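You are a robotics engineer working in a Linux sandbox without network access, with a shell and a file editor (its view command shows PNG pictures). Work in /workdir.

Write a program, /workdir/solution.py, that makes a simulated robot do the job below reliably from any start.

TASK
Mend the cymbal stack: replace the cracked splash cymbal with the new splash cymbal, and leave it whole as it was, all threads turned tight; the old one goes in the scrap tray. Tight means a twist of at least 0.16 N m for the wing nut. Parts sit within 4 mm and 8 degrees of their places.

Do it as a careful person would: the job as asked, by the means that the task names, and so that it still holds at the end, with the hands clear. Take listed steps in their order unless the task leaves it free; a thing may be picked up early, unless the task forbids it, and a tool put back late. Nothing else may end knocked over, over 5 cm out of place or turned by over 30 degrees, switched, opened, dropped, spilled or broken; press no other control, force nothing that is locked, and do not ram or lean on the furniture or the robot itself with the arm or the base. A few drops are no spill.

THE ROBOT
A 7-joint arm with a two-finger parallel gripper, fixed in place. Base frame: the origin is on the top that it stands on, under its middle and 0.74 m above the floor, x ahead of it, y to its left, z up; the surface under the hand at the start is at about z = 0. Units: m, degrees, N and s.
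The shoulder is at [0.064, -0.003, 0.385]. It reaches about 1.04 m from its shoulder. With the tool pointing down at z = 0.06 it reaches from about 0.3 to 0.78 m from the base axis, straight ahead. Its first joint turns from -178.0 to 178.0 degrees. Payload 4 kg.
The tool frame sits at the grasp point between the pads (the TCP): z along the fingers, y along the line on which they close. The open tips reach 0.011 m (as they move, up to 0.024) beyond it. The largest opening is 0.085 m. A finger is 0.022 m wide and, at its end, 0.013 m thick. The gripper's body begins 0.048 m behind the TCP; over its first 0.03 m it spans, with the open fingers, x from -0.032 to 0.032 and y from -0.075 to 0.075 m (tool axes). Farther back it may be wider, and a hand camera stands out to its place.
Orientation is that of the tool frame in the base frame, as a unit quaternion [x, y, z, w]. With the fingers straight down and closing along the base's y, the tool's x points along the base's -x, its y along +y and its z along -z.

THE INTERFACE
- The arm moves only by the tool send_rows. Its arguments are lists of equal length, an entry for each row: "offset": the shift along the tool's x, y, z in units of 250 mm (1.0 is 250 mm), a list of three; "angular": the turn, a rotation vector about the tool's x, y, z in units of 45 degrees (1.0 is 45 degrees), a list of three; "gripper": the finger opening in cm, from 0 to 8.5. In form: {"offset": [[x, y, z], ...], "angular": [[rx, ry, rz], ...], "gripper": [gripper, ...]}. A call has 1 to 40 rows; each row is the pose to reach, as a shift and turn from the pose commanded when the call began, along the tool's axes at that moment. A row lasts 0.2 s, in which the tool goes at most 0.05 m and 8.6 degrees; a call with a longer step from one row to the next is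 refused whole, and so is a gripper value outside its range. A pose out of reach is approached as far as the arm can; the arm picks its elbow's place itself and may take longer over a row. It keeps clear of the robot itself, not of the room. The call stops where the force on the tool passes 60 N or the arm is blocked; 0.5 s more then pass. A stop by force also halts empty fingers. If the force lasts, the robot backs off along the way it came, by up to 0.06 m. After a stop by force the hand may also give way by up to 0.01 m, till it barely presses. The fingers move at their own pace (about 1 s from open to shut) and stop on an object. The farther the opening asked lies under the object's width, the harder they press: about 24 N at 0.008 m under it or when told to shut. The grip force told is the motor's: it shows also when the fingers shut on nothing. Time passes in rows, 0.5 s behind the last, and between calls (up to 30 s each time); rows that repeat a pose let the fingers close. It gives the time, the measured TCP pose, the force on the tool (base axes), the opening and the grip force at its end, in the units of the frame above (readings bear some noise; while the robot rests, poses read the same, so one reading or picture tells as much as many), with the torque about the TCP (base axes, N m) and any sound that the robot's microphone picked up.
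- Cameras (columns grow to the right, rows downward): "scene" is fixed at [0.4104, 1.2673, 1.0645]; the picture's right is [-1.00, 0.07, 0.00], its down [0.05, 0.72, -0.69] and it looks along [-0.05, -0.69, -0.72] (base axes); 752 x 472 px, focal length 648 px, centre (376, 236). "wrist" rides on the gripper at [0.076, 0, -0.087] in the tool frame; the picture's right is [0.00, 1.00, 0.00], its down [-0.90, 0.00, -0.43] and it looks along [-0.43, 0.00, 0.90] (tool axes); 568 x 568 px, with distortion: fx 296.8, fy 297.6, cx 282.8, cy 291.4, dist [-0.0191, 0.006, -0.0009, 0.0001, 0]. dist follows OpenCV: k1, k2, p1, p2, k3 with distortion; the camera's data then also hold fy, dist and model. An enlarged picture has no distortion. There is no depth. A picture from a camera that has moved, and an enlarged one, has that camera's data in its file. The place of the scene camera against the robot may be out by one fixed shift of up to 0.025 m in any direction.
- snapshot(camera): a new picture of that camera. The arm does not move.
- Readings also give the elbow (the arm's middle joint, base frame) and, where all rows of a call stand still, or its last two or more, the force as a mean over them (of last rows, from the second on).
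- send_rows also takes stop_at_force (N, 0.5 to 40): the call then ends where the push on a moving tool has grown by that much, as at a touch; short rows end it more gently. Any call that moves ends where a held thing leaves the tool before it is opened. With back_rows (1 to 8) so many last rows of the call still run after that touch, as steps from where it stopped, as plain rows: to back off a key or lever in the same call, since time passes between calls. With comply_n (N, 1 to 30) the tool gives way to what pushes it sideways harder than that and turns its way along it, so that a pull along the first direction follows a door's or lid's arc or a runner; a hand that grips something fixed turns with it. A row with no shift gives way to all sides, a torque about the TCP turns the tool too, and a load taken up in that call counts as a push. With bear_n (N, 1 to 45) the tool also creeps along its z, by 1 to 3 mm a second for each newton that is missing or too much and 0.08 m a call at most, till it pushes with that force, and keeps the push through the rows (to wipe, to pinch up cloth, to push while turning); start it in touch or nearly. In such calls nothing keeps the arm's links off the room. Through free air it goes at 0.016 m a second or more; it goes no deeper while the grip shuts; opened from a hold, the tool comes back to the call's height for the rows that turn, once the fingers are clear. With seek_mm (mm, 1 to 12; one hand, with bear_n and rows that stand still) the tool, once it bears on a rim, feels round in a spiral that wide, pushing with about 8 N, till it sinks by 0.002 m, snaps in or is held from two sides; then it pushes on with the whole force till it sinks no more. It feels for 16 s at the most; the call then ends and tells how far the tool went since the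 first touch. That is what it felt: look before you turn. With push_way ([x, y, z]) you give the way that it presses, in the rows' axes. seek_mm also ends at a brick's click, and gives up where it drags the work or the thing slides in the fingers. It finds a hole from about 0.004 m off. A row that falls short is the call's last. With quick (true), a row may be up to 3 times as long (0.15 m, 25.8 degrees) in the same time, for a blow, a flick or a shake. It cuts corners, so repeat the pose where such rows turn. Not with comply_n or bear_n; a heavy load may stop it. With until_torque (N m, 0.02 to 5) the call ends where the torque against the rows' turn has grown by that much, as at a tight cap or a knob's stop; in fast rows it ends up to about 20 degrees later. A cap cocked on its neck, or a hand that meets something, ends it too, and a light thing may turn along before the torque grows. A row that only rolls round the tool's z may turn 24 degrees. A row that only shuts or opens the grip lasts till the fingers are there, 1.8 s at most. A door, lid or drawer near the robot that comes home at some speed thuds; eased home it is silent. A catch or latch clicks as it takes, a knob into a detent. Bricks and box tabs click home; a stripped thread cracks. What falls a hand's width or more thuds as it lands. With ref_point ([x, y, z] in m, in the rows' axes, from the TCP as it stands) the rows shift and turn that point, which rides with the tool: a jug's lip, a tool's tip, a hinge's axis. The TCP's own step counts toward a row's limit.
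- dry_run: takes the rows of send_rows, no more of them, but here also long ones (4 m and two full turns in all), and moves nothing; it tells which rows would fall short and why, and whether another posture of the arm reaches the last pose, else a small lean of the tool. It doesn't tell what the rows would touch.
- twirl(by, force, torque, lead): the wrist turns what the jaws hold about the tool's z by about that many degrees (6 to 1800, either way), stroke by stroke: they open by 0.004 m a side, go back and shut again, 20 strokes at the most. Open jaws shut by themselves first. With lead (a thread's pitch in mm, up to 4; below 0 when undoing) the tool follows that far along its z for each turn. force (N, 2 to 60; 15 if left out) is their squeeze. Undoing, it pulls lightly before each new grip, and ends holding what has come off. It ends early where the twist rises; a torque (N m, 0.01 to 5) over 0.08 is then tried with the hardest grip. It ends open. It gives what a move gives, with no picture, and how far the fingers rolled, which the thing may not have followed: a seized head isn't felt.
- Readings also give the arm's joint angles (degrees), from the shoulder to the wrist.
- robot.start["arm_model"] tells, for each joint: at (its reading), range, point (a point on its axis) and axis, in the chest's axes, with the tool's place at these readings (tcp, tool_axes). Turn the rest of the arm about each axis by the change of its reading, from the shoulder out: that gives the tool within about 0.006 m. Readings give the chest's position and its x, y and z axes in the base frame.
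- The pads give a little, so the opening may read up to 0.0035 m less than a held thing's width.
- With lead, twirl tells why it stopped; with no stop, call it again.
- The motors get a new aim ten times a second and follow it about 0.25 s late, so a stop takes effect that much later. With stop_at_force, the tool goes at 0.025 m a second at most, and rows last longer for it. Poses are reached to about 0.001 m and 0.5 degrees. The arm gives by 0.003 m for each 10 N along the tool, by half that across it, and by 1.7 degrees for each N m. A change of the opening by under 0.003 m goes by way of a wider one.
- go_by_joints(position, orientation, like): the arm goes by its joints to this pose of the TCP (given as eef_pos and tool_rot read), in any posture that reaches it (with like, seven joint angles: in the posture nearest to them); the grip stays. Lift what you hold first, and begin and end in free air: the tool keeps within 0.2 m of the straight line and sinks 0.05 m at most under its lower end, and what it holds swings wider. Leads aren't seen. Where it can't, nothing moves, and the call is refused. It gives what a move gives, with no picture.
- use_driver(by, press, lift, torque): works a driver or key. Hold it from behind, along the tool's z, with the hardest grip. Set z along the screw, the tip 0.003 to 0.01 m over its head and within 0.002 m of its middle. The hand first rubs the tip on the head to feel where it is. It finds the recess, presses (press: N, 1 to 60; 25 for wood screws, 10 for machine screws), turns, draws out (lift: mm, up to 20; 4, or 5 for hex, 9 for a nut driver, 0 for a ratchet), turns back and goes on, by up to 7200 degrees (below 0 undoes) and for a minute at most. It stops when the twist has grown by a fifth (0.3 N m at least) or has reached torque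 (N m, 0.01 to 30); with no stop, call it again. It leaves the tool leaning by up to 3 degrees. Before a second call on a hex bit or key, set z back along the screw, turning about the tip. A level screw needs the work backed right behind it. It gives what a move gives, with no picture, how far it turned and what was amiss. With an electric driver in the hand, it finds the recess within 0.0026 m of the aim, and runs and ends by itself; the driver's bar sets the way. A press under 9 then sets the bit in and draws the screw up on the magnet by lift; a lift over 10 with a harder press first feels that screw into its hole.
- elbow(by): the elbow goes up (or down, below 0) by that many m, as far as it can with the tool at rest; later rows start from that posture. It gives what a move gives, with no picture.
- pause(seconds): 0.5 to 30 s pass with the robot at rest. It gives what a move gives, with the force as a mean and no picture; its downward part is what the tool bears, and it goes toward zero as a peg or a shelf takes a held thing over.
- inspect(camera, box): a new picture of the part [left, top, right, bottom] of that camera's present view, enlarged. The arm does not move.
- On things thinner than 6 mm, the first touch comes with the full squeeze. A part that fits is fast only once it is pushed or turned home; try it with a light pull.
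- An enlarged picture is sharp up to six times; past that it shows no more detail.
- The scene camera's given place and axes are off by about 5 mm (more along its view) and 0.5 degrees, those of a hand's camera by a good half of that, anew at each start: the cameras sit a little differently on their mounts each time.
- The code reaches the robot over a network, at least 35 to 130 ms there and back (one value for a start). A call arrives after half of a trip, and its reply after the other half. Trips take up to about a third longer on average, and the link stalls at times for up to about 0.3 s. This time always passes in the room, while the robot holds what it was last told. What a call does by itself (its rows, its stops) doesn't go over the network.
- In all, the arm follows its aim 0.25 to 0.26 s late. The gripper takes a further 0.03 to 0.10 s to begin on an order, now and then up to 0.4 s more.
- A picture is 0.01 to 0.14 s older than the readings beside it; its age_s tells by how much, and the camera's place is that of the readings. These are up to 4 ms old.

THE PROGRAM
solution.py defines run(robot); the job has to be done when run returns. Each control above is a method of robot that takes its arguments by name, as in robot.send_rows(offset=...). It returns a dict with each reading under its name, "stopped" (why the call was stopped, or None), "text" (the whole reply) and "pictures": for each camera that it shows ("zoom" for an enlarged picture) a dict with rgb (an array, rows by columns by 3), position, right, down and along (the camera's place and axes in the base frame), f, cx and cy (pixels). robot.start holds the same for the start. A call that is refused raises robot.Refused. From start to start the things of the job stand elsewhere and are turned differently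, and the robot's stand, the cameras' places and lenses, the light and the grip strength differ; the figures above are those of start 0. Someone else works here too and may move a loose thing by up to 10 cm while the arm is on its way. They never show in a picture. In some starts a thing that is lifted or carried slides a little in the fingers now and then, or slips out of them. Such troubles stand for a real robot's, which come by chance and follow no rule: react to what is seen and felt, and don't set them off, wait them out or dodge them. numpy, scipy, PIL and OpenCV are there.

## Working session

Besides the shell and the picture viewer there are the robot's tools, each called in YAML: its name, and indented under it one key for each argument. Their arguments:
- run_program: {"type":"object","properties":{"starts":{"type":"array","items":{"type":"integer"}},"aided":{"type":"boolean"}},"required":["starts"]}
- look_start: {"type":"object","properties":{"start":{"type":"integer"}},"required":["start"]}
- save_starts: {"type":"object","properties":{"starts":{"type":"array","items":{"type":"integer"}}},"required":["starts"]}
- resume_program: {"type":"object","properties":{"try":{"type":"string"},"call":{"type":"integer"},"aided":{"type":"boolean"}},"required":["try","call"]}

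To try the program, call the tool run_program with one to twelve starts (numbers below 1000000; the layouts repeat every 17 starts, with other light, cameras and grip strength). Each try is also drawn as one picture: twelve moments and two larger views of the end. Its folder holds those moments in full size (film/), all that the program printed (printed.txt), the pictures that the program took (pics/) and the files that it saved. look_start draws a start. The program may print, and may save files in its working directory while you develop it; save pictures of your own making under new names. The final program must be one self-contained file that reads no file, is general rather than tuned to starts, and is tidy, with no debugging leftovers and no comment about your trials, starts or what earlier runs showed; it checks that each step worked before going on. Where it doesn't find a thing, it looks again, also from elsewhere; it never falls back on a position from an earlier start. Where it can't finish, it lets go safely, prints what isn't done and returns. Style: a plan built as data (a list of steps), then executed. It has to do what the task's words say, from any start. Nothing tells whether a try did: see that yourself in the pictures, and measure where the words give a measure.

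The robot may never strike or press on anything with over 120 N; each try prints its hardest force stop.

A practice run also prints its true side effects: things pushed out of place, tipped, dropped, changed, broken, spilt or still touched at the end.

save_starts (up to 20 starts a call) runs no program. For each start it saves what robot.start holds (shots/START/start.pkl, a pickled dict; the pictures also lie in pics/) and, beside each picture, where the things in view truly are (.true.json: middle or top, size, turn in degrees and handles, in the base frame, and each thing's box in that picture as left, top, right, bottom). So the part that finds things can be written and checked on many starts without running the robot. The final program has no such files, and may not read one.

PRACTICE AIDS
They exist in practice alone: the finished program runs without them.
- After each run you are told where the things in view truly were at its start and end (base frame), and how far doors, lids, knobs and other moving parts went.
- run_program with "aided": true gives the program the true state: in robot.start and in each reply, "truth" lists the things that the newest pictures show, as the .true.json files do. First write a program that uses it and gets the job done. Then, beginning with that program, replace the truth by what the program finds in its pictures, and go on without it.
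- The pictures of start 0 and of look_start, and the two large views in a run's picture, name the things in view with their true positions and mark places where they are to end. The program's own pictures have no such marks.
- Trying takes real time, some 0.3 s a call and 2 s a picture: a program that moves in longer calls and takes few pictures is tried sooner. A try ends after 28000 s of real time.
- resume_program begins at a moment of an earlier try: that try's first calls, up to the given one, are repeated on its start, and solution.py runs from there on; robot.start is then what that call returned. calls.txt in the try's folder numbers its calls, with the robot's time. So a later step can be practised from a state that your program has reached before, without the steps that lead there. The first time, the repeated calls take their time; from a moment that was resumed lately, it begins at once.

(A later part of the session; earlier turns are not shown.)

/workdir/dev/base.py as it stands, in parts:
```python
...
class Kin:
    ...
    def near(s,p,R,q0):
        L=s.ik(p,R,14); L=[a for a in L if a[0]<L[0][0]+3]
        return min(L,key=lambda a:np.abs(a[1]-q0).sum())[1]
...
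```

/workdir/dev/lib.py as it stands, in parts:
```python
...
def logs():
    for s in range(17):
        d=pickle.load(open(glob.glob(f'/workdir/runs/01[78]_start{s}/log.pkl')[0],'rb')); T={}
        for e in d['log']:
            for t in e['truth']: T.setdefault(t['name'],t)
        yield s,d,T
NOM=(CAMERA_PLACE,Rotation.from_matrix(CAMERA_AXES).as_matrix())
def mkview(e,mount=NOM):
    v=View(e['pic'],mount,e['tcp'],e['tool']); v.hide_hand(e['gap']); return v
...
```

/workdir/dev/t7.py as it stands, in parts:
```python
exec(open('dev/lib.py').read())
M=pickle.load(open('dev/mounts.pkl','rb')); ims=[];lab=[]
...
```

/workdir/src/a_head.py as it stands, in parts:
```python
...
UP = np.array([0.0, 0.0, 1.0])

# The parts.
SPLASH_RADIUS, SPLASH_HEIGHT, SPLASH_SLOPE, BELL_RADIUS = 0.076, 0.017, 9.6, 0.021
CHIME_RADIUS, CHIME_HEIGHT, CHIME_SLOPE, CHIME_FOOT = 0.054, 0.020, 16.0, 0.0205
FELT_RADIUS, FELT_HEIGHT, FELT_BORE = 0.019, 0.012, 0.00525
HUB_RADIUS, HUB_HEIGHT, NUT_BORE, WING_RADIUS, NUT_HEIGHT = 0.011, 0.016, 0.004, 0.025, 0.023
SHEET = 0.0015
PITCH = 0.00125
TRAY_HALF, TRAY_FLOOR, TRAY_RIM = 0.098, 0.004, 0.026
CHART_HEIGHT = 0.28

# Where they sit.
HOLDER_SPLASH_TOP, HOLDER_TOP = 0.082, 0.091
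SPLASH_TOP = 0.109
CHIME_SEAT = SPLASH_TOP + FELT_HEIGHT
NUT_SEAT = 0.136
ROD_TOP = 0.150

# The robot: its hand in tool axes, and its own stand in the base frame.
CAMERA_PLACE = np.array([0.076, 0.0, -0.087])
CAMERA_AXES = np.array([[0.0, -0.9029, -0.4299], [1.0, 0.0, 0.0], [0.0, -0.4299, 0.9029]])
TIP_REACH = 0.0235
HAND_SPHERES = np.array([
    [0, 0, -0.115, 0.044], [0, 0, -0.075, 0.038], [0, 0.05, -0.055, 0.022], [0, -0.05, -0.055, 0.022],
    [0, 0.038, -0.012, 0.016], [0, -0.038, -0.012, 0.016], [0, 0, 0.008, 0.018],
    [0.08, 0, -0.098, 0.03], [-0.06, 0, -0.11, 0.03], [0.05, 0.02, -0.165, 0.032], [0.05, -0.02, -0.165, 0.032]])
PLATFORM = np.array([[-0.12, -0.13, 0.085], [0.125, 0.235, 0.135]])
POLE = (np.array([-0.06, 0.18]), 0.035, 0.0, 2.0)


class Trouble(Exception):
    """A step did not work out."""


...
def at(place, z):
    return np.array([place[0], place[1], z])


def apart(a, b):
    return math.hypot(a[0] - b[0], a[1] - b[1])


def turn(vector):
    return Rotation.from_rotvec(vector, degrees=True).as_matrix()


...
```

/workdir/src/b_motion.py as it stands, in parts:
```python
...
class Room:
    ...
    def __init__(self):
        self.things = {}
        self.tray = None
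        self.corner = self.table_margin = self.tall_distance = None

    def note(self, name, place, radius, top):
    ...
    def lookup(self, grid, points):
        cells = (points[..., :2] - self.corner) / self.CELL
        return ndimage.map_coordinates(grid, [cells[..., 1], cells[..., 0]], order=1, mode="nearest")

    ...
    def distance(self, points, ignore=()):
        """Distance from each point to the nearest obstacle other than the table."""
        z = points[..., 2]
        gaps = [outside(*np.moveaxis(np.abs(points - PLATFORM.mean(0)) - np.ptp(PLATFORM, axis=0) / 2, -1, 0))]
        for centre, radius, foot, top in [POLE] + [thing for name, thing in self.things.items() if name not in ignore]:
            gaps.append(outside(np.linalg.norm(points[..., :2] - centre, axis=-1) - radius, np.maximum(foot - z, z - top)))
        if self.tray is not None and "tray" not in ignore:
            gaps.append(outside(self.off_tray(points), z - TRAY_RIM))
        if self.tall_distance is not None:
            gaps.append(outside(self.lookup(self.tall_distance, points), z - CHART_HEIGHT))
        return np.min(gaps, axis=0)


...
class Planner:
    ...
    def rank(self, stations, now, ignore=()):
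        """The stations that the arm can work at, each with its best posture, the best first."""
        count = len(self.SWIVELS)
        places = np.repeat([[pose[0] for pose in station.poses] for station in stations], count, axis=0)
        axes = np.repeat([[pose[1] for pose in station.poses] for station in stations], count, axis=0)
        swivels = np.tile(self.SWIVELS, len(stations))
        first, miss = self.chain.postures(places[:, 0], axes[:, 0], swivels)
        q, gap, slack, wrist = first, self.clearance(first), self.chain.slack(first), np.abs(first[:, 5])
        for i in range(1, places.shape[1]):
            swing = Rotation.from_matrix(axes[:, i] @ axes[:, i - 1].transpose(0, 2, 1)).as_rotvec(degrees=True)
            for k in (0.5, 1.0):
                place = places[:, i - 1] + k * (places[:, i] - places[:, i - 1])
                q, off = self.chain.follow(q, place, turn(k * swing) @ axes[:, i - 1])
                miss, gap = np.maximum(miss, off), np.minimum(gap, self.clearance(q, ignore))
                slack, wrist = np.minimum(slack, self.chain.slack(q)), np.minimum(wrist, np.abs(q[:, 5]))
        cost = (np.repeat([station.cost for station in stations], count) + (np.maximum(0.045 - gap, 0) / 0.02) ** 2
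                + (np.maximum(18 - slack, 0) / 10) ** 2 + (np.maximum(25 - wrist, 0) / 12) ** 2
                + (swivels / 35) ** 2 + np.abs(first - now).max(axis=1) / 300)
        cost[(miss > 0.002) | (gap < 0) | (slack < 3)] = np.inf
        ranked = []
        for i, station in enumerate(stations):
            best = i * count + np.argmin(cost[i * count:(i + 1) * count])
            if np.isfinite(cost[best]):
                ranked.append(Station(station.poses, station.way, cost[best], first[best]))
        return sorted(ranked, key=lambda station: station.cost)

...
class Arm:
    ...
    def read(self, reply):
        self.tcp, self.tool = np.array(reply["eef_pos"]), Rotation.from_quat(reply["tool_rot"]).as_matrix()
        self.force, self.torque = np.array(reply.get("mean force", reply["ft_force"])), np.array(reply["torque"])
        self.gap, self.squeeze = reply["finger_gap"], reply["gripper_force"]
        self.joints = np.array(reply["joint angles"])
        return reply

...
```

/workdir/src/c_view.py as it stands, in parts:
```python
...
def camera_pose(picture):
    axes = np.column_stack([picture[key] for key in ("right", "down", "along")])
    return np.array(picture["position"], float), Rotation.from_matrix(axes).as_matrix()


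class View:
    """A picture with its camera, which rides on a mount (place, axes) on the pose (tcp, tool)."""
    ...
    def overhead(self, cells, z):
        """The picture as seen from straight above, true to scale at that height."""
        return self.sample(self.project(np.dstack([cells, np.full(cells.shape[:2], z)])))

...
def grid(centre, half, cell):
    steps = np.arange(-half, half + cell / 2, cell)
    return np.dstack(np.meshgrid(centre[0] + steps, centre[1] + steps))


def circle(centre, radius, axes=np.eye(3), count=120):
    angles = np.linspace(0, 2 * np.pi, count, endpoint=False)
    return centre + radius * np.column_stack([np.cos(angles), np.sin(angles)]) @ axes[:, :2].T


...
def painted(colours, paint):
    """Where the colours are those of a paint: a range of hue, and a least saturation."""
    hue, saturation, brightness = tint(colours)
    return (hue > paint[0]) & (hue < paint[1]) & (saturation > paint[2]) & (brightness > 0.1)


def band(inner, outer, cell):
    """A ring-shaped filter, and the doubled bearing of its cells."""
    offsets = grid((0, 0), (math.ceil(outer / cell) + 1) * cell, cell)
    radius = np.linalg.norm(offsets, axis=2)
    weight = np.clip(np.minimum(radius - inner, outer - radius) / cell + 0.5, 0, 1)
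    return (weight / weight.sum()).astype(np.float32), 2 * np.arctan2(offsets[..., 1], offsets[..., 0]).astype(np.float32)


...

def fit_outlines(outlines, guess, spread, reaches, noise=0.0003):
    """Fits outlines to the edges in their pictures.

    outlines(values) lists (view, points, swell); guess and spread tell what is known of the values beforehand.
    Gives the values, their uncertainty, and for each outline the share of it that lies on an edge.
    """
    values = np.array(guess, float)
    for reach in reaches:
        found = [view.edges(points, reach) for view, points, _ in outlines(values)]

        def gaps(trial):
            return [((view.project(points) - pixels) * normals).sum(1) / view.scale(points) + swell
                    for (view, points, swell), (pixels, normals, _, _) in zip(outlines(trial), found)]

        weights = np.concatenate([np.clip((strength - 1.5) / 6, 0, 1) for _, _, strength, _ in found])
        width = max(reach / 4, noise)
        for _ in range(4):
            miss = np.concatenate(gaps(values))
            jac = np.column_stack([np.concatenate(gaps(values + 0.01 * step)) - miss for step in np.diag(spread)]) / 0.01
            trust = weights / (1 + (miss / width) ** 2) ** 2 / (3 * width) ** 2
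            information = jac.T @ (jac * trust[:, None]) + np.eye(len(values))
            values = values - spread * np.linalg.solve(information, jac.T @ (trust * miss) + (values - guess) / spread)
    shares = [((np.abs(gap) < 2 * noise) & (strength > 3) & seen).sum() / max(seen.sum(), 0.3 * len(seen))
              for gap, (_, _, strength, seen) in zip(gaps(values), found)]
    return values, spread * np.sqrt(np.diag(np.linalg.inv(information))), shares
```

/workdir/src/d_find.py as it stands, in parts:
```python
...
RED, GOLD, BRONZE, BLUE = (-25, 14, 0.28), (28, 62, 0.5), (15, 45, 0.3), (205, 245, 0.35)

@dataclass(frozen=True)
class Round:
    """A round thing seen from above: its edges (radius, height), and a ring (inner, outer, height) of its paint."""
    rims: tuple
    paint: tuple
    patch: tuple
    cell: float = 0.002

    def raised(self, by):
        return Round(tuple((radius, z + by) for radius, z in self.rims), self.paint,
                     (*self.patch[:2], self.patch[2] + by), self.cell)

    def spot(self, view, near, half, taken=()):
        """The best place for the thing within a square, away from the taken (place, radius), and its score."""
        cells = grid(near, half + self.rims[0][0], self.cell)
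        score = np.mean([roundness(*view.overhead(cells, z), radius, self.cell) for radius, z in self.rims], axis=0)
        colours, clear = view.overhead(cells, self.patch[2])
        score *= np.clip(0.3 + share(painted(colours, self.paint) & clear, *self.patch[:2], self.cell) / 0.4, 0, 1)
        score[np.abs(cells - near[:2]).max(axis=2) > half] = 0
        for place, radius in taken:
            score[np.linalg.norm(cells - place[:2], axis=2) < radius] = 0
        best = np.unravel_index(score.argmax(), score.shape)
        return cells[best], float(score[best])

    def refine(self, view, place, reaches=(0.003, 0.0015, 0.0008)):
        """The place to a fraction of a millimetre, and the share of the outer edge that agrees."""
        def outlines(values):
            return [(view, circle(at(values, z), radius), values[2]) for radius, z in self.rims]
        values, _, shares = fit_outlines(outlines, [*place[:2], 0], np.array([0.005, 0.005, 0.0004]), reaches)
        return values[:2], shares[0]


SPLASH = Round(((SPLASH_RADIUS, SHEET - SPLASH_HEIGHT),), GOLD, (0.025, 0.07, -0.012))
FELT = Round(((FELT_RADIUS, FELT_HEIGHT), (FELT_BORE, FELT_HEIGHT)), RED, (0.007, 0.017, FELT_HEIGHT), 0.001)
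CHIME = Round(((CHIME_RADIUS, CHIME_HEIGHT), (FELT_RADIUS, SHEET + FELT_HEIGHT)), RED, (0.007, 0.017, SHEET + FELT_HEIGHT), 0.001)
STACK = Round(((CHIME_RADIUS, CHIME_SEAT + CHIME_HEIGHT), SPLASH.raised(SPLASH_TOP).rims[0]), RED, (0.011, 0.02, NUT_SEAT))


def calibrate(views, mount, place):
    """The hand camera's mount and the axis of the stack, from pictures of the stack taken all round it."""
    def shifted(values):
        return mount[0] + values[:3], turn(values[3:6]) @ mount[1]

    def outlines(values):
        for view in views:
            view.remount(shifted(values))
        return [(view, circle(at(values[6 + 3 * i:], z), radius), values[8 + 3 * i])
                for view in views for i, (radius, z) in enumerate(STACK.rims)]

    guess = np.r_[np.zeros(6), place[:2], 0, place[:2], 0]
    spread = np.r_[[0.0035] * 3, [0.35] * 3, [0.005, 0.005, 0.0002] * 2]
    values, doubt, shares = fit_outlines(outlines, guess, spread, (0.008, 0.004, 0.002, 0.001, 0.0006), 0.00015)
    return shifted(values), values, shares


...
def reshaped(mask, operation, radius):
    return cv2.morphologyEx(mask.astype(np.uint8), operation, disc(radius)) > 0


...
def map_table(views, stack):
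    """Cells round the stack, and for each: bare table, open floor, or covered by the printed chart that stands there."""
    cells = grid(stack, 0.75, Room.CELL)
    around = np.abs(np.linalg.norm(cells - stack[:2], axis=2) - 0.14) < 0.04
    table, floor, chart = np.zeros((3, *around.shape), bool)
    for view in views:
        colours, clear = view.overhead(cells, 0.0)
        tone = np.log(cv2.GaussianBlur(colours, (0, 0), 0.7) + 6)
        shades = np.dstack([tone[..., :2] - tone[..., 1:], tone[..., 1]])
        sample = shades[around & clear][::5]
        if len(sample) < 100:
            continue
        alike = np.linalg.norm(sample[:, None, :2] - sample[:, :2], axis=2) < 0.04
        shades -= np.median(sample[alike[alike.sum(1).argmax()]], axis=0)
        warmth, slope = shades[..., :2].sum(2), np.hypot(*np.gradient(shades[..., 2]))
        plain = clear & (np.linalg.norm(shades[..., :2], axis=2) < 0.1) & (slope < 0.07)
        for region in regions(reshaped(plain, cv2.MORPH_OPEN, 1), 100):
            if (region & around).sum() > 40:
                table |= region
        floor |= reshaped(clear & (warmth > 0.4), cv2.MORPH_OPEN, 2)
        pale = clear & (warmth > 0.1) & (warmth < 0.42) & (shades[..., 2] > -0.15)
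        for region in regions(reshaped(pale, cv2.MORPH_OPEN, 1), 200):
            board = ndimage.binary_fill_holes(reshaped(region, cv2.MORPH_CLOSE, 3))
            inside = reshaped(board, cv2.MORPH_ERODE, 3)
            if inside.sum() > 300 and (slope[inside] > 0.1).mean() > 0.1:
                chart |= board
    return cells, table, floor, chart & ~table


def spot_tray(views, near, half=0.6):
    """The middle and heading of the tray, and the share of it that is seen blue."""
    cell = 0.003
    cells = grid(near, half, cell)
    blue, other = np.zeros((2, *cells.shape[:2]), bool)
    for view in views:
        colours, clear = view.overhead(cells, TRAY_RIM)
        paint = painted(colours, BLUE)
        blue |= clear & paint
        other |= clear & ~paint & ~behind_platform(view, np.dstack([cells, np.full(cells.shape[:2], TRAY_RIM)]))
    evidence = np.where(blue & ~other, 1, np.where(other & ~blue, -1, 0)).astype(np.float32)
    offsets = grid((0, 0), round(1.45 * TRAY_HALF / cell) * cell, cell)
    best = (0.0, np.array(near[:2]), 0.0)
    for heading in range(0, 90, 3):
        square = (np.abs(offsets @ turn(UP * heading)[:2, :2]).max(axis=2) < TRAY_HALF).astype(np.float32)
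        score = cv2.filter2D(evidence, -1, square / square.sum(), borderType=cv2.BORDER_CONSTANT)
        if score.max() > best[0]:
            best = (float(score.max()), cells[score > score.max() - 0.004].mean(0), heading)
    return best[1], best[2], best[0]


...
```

```bash
cd /workdir && df -h . | tail -1 && python3 - <<'EOF'
s=open('src/a_head.py').read()
a=s.index("# The parts."); b=s.index("class Trouble")
s=s[:a]+'''# The parts.
SPLASH_RADIUS, SPLASH_HEIGHT, BELL_RADIUS = 0.076, 0.017, 0.021
CHIME_RADIUS, CHIME_HEIGHT, CHIME_FOOT = 0.054, 0.020, 0.0205
FELT_RADIUS, FELT_HEIGHT, FELT_BORE = 0.019, 0.012, 0.00525
HUB_RADIUS, HUB_HEIGHT, NUT_BORE = 0.010, 0.016, 0.0043
WING_RADIUS, WING_THICKNESS, NUT_HEIGHT = 0.025, 0.0044, 0.023
SHEET = 0.0015
TRAY_HALF, TRAY_FLOOR, TRAY_RIM = 0.098, 0.004, 0.026
CHART_HEIGHT = 0.28

# The heights at which their bores begin, and the rod.
HOLDER_SEAT, SPLASH_SEAT, FELT_SEAT, CHIME_SEAT, NUT_SEAT = 0.0805, 0.1075, 0.109, 0.121, 0.136
HOLDER_TOP, THREAD_TOP, ROD_TOP = 0.091, 0.144, 0.150
THREAD_PITCH = 0.00125
TIGHT = 0.16

# The robot: its hand in tool axes, and its own stand in the base frame.
TIP_REACH = 0.0235
HAND_SPHERES = np.array([
    [0, 0, -0.115, 0.044], [0, 0, -0.075, 0.038], [0, 0.05, -0.055, 0.022], [0, -0.05, -0.055, 0.022],
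    [0, 0.038, -0.012, 0.016], [0, -0.038, -0.012, 0.016], [0, 0, 0.008, 0.018],
    [0.08, 0, -0.098, 0.03], [-0.06, 0, -0.11, 0.03], [0.05, 0.02, -0.165, 0.032], [0.05, -0.02, -0.165, 0.032]])
PLATFORM = np.array([[-0.09, -0.11, 0.068], [0.12, 0.218, 0.102]])
POSTS = [(np.array([-0.058, 0.169]), 0.035, 0.07, 2.0), (np.array([-0.058, 0.169]), 0.085, 0.6, 2.0),
         (np.array([0.064, 0.0]), 0.05, 0.07, 0.15), (np.zeros(2), 0.11, -1.0, 0.07)]


'''+s[b:]
open('src/a_head.py','w').write(s)

s=open('src/b_motion.py').read()
s=s.replace("[POLE] + [thing","POSTS + [thing")
s=s.replace("""        self.corner = self.table_margin = self.tall_distance = None
""","""        self.cells = self.table_margin = self.tall_distance = self.unseen = None

    def chart(self, cells, table, floor, tall):
        \"\"\"Takes in a map of bare table, open floor and tall things.\"\"\"
        self.cells = cells
        self.table_margin = ndimage.distance_transform_edt(table) * self.CELL
        self.tall_distance = ndimage.distance_transform_edt(~tall) * self.CELL if tall.any() else np.ones(tall.shape)
        self.unseen = ndimage.uniform_filter((~table & ~floor).astype(float), 15)
""").replace("(points[..., :2] - self.corner)","(points[..., :2] - self.cells[0, 0])")
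s=s.replace("""        cost[(miss > 0.002)""","""        if self.room.unseen is not None:
            wrists = places - self.chain.hand * axes[..., 2]
            cost += 2 * (self.room.lookup(self.room.unseen, wrists) * (wrists[..., 2] < 0.3)).max(axis=1)
        cost[(miss > 0.002)""")
open('src/b_motion.py','w').write(s)

s=open('src/c_view.py').read()
a=s.index("def band("); b=s.index("def fit_outlines")
s=s[:a]+'''def grain(colours, clear):
    """The direction across the edge in each cell, as a doubled angle; its size is near 1 on a plain edge."""
    down, right = np.gradient(cv2.GaussianBlur(np.sqrt(colours), (0, 0), 0.8), axis=(0, 1))
    slope = right + 1j * down
    return (slope ** 2).sum(2) / ((np.abs(slope) ** 2).sum(2) + 0.25 ** 2) * clear


def offsets(reach, cell):
    return grid((0, 0), (math.ceil(reach / cell) + 1) * cell, cell) @ [1, 1j]


def band(distance, low, high, cell):
    return np.clip(np.minimum(distance - low, high - distance) / cell + 0.5, 0, 1)


def ring_pattern(radius, cell):
    spots = offsets(radius + cell, cell)
    return band(np.abs(spots), radius - cell, radius + cell, cell) * np.exp(2j * np.angle(spots))


def wing_pattern(heading, cell):
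    way = np.exp(1j * math.radians(heading))
    spots = offsets(WING_RADIUS, cell) / way
    return (-way ** 2 * band(np.abs(spots.real), HUB_RADIUS + 0.002, WING_RADIUS - 0.001, cell)
            * band(np.abs(spots.imag), WING_THICKNESS / 2 - cell, WING_THICKNESS / 2 + cell, cell))


def match(field, pattern):
    """For each cell, how well the pattern round it agrees with the field (1 is fully)."""
    pattern = pattern / np.abs(pattern).sum()
    return sum(cv2.filter2D(part(field).astype(np.float32), -1, part(pattern).astype(np.float32), borderType=cv2.BORDER_CONSTANT)
               for part in (np.real, np.imag))


'''+s[b:]
open('src/c_view.py','w').write(s)

s=open('src/d_find.py').read()
a=s.index("@dataclass(frozen=True)\nclass Round"); b=s.index("def calibrate")
s=s[:a]+'''@dataclass
class Sighting:
    place: np.ndarray
    score: float
    heading: float = 0.0


@dataclass(frozen=True)
class Round:
    """A round thing seen from above: its edges (radius, height), and a ring (inner, outer, height) of its paint."""
    rims: tuple
    cell: float
    paint: tuple = None
    patch: tuple = None

    def scores(self, view, cells, base):
        """For each cell, how likely the thing stands there at that height, and how it would be turned."""
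        score = np.mean([match(grain(*view.overhead(cells, base + z)), ring_pattern(radius, self.cell))
                         for radius, z in self.rims], axis=0)
        if self.paint:
            inner, outer, z = self.patch
            colours, clear = view.overhead(cells, base + z)
            share = match(painted(colours, self.paint) & clear, band(np.abs(offsets(outer, self.cell)), inner, outer, self.cell))
            score *= np.clip(0.3 + share / 0.4, 0, 1)
        return score, np.zeros_like(score)

    def spot(self, view, near, half, base=0.0, taken=()):
        """The best place for the thing within a square, away from the taken (place, radius)."""
        cells = grid(near, half + max(self.rims[0][0], WING_RADIUS), self.cell)
        score, heading = self.scores(view, cells, base)
        score[np.abs(cells - near[:2]).max(axis=2) > half] = 0
        for place, radius in taken:
            score[np.linalg.norm(cells - place[:2], axis=2) < radius] = 0
        best = np.unravel_index(score.argmax(), score.shape)
        return Sighting(at(cells[best], base), float(score[best]), float(heading[best]))

    def refine(self, view, place):
        """The place to a fraction of a millimetre."""
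        def outlines(values):
            return [(view, circle(at(values, place[2] + z), radius), values[2]) for radius, z in self.rims]
        values = fit_outlines(outlines, [*place[:2], 0], np.array([0.003, 0.003, 0.0003]), (0.002, 0.0012, 0.0008))[0]
        return at(values, place[2])


class Winged(Round):
    """A round thing with two wings."""

    def scores(self, view, cells, base):
        field = grain(*view.overhead(cells, base + NUT_HEIGHT - 0.002))
        headings = np.arange(0, 180, 6)
        wings = np.array([match(field, wing_pattern(heading, self.cell)) for heading in headings])
        return 0.6 * super().scores(view, cells, base)[0] + 0.4 * wings.max(axis=0), headings[wings.argmax(axis=0)]


SPLASH_RIM = 2 * SHEET - SPLASH_HEIGHT
NEW_LOOK = Round(((SPLASH_RADIUS, SPLASH_RIM),), 0.002, GOLD, (0.025, 0.07, -0.01))
OLD_LOOK = Round(((SPLASH_RADIUS, SPLASH_RIM),), 0.002, BRONZE, (0.025, 0.07, -0.01))
FELT_LOOK = Round(((FELT_RADIUS, FELT_HEIGHT), (FELT_BORE, FELT_HEIGHT)), 0.001, RED, (0.007, 0.017, FELT_HEIGHT))
CHIME_LOOK = Round(((CHIME_RADIUS, CHIME_HEIGHT),), 0.001)
NUT_LOOK = Winged(((HUB_RADIUS, HUB_HEIGHT), (NUT_BORE, HUB_HEIGHT)), 0.0007)
STACK_LOOK = Round(((CHIME_RADIUS, CHIME_SEAT + CHIME_HEIGHT), (SPLASH_RADIUS, SPLASH_SEAT + SPLASH_RIM)), 0.002,
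                   RED, (0.011, 0.02, NUT_SEAT))


'''+s[b:]
s=s.replace("STACK.rims","STACK_LOOK.rims")
s=s.replace('''    values, doubt, shares = fit_outlines(outlines, guess, spread, (0.008, 0.004, 0.002, 0.001, 0.0006), 0.00015)
    return shifted(values), values, shares''','''    values, _, shares = fit_outlines(outlines, guess, spread, (0.008, 0.004, 0.002, 0.001, 0.0006), 0.00015)
    return shifted(values), at((values[6:8] + values[9:11]) / 2, 0.0), np.mean(shares)''')
s=s.replace("    return cells, table, floor, chart & ~table","""    chart = reshaped(chart, cv2.MORPH_CLOSE, 14) & ~reshaped(table, cv2.MORPH_OPEN, 6)
    return cells, table & ~chart, floor, chart""")
s=s.replace("return best[1], best[2], best[0]","return Sighting(at(best[1], 0.0), best[0], best[2])")
s=s.replace("""    offsets = grid((0, 0), round(1.45 * TRAY_HALF / cell) * cell, cell)
""","").replace("""        square = (np.abs(offsets @ turn(UP * heading)[:2, :2]).max(axis=2) < TRAY_HALF).astype(np.float32)
        score = cv2.filter2D(evidence, -1, square / square.sum(), borderType=cv2.BORDER_CONSTANT)
""","""        spots = offsets(1.45 * TRAY_HALF, cell) * np.exp(-1j * math.radians(heading))
        score = match(evidence, 1.0 * (np.maximum(np.abs(spots.real), np.abs(spots.imag)) < TRAY_HALF))
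""")
open('src/d_find.py','w').write(s)
s=open('dev/lib.py').read()
s=s.replace("NOM=(CAMERA_PLACE","CAMERA_PLACE=np.array([0.076,0,-0.087]); CAMERA_AXES=np.array([[0.0, -0.9029, -0.4299], [1.0, 0.0, 0.0], [0.0, -0.4299, 0.9029]])\nNOM=(CAMERA_PLACE")
open('dev/lib.py','w').write(s)
EOF
cat > dev/t8.py <<'EOF'
exec(open('dev/lib.py').read())
M=pickle.load(open('dev/mounts.pkl','rb'))
for s,d,T in logs():
    m,val=M[s]; C=at(val[9:11],0); out=''
    for e in d['log'][4:]:
        v=mkview(e,m); r=NUT_LOOK.spot(v,C,0.002,NUT_SEAT); out+=f" {(r.heading-T['wing nut']['yaw']+90)%180-90:3.0f}:{r.score:.2f}"
    pic=d['start']['pictures']['scene']; v=View(pic,camera_pose(pic)); r=STACK_LOOK.spot(v,np.array([.3,0]),0.65)
    t=spot_tray([v],np.array([.3,0]),0.8); Y=T['scrap tray']
    print(s,out,'scene stack',round(apart(r.place,C)*1e3),round(r.score,2),'tray',round(apart(t.place,Y.get('top',Y.get('centre')))*1e3),round(t.score,2))
EOF
python3 dev/t8.py
```

```text
/dev/vda        252G  1.9G   80G   3% /
0    3:0.54   3:0.52   3:0.61   3:0.51   3:0.40 scene stack 7 0.76 tray 1 0.94
1    3:0.52   3:0.49   3:0.54   3:0.42   3:0.45 scene stack 16 0.75 tray 8 0.93
2    3:0.47   3:0.52   3:0.50  -3:0.47   3:0.45 scene stack 36 0.56 tray 38 0.93
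3    3:0.44  -3:0.45   3:0.42  -3:0.46   3:0.45 scene stack 72 0.33 tray 26 0.86
4    3:0.51   3:0.53  -3:0.47   3:0.49   3:0.39 scene stack 90 0.31 tray 48 0.87
5   -3:0.51  -3:0.40  -3:0.46  -3:0.55   3:0.41 scene stack 33 0.48 tray 11 0.84
6    3:0.53   3:0.49   3:0.44   3:0.47   3:0.39 scene stack 15 0.72 tray 17 0.9
7   -3:0.62  -3:0.50  -3:0.56  -3:0.55   3:0.44 scene stack 49 0.56 tray 36 0.91
8    0:0.59   0:0.66   0:0.62   0:0.64   0:0.50 scene stack 24 0.38 tray 19 0.82
9    3:0.56  -3:0.52   3:0.62  -3:0.62   3:0.40 scene stack 28 0.6 tray 30 0.66
10    0:0.54   0:0.50   0:0.48   0:0.51   0:0.37 scene stack 36 0.34 tray 25 0.6
11   -3:0.48   3:0.56  -3:0.48  -3:0.50   3:0.41 scene stack 25 0.67 tray 14 0.91
12   -3:0.48  -3:0.45   9:0.46  -3:0.51   3:0.37 scene stack 46 0.4 tray 7 0.91
13   -3:0.57  -3:0.52   3:0.59  -3:0.61   9:0.32 scene stack 18 0.41 tray 804 0.0
14    3:0.55   3:0.46   3:0.48   3:0.54   3:0.42 scene stack 47 0.45 tray 18 0.77
15    3:0.45   3:0.49   3:0.49   3:0.47   3:0.38 scene stack 75 0.23 tray 22 0.83
16    3:0.49  -3:0.52   3:0.54  -3:0.58   3:0.46 scene stack 19 0.64 tray 7 0.86
```

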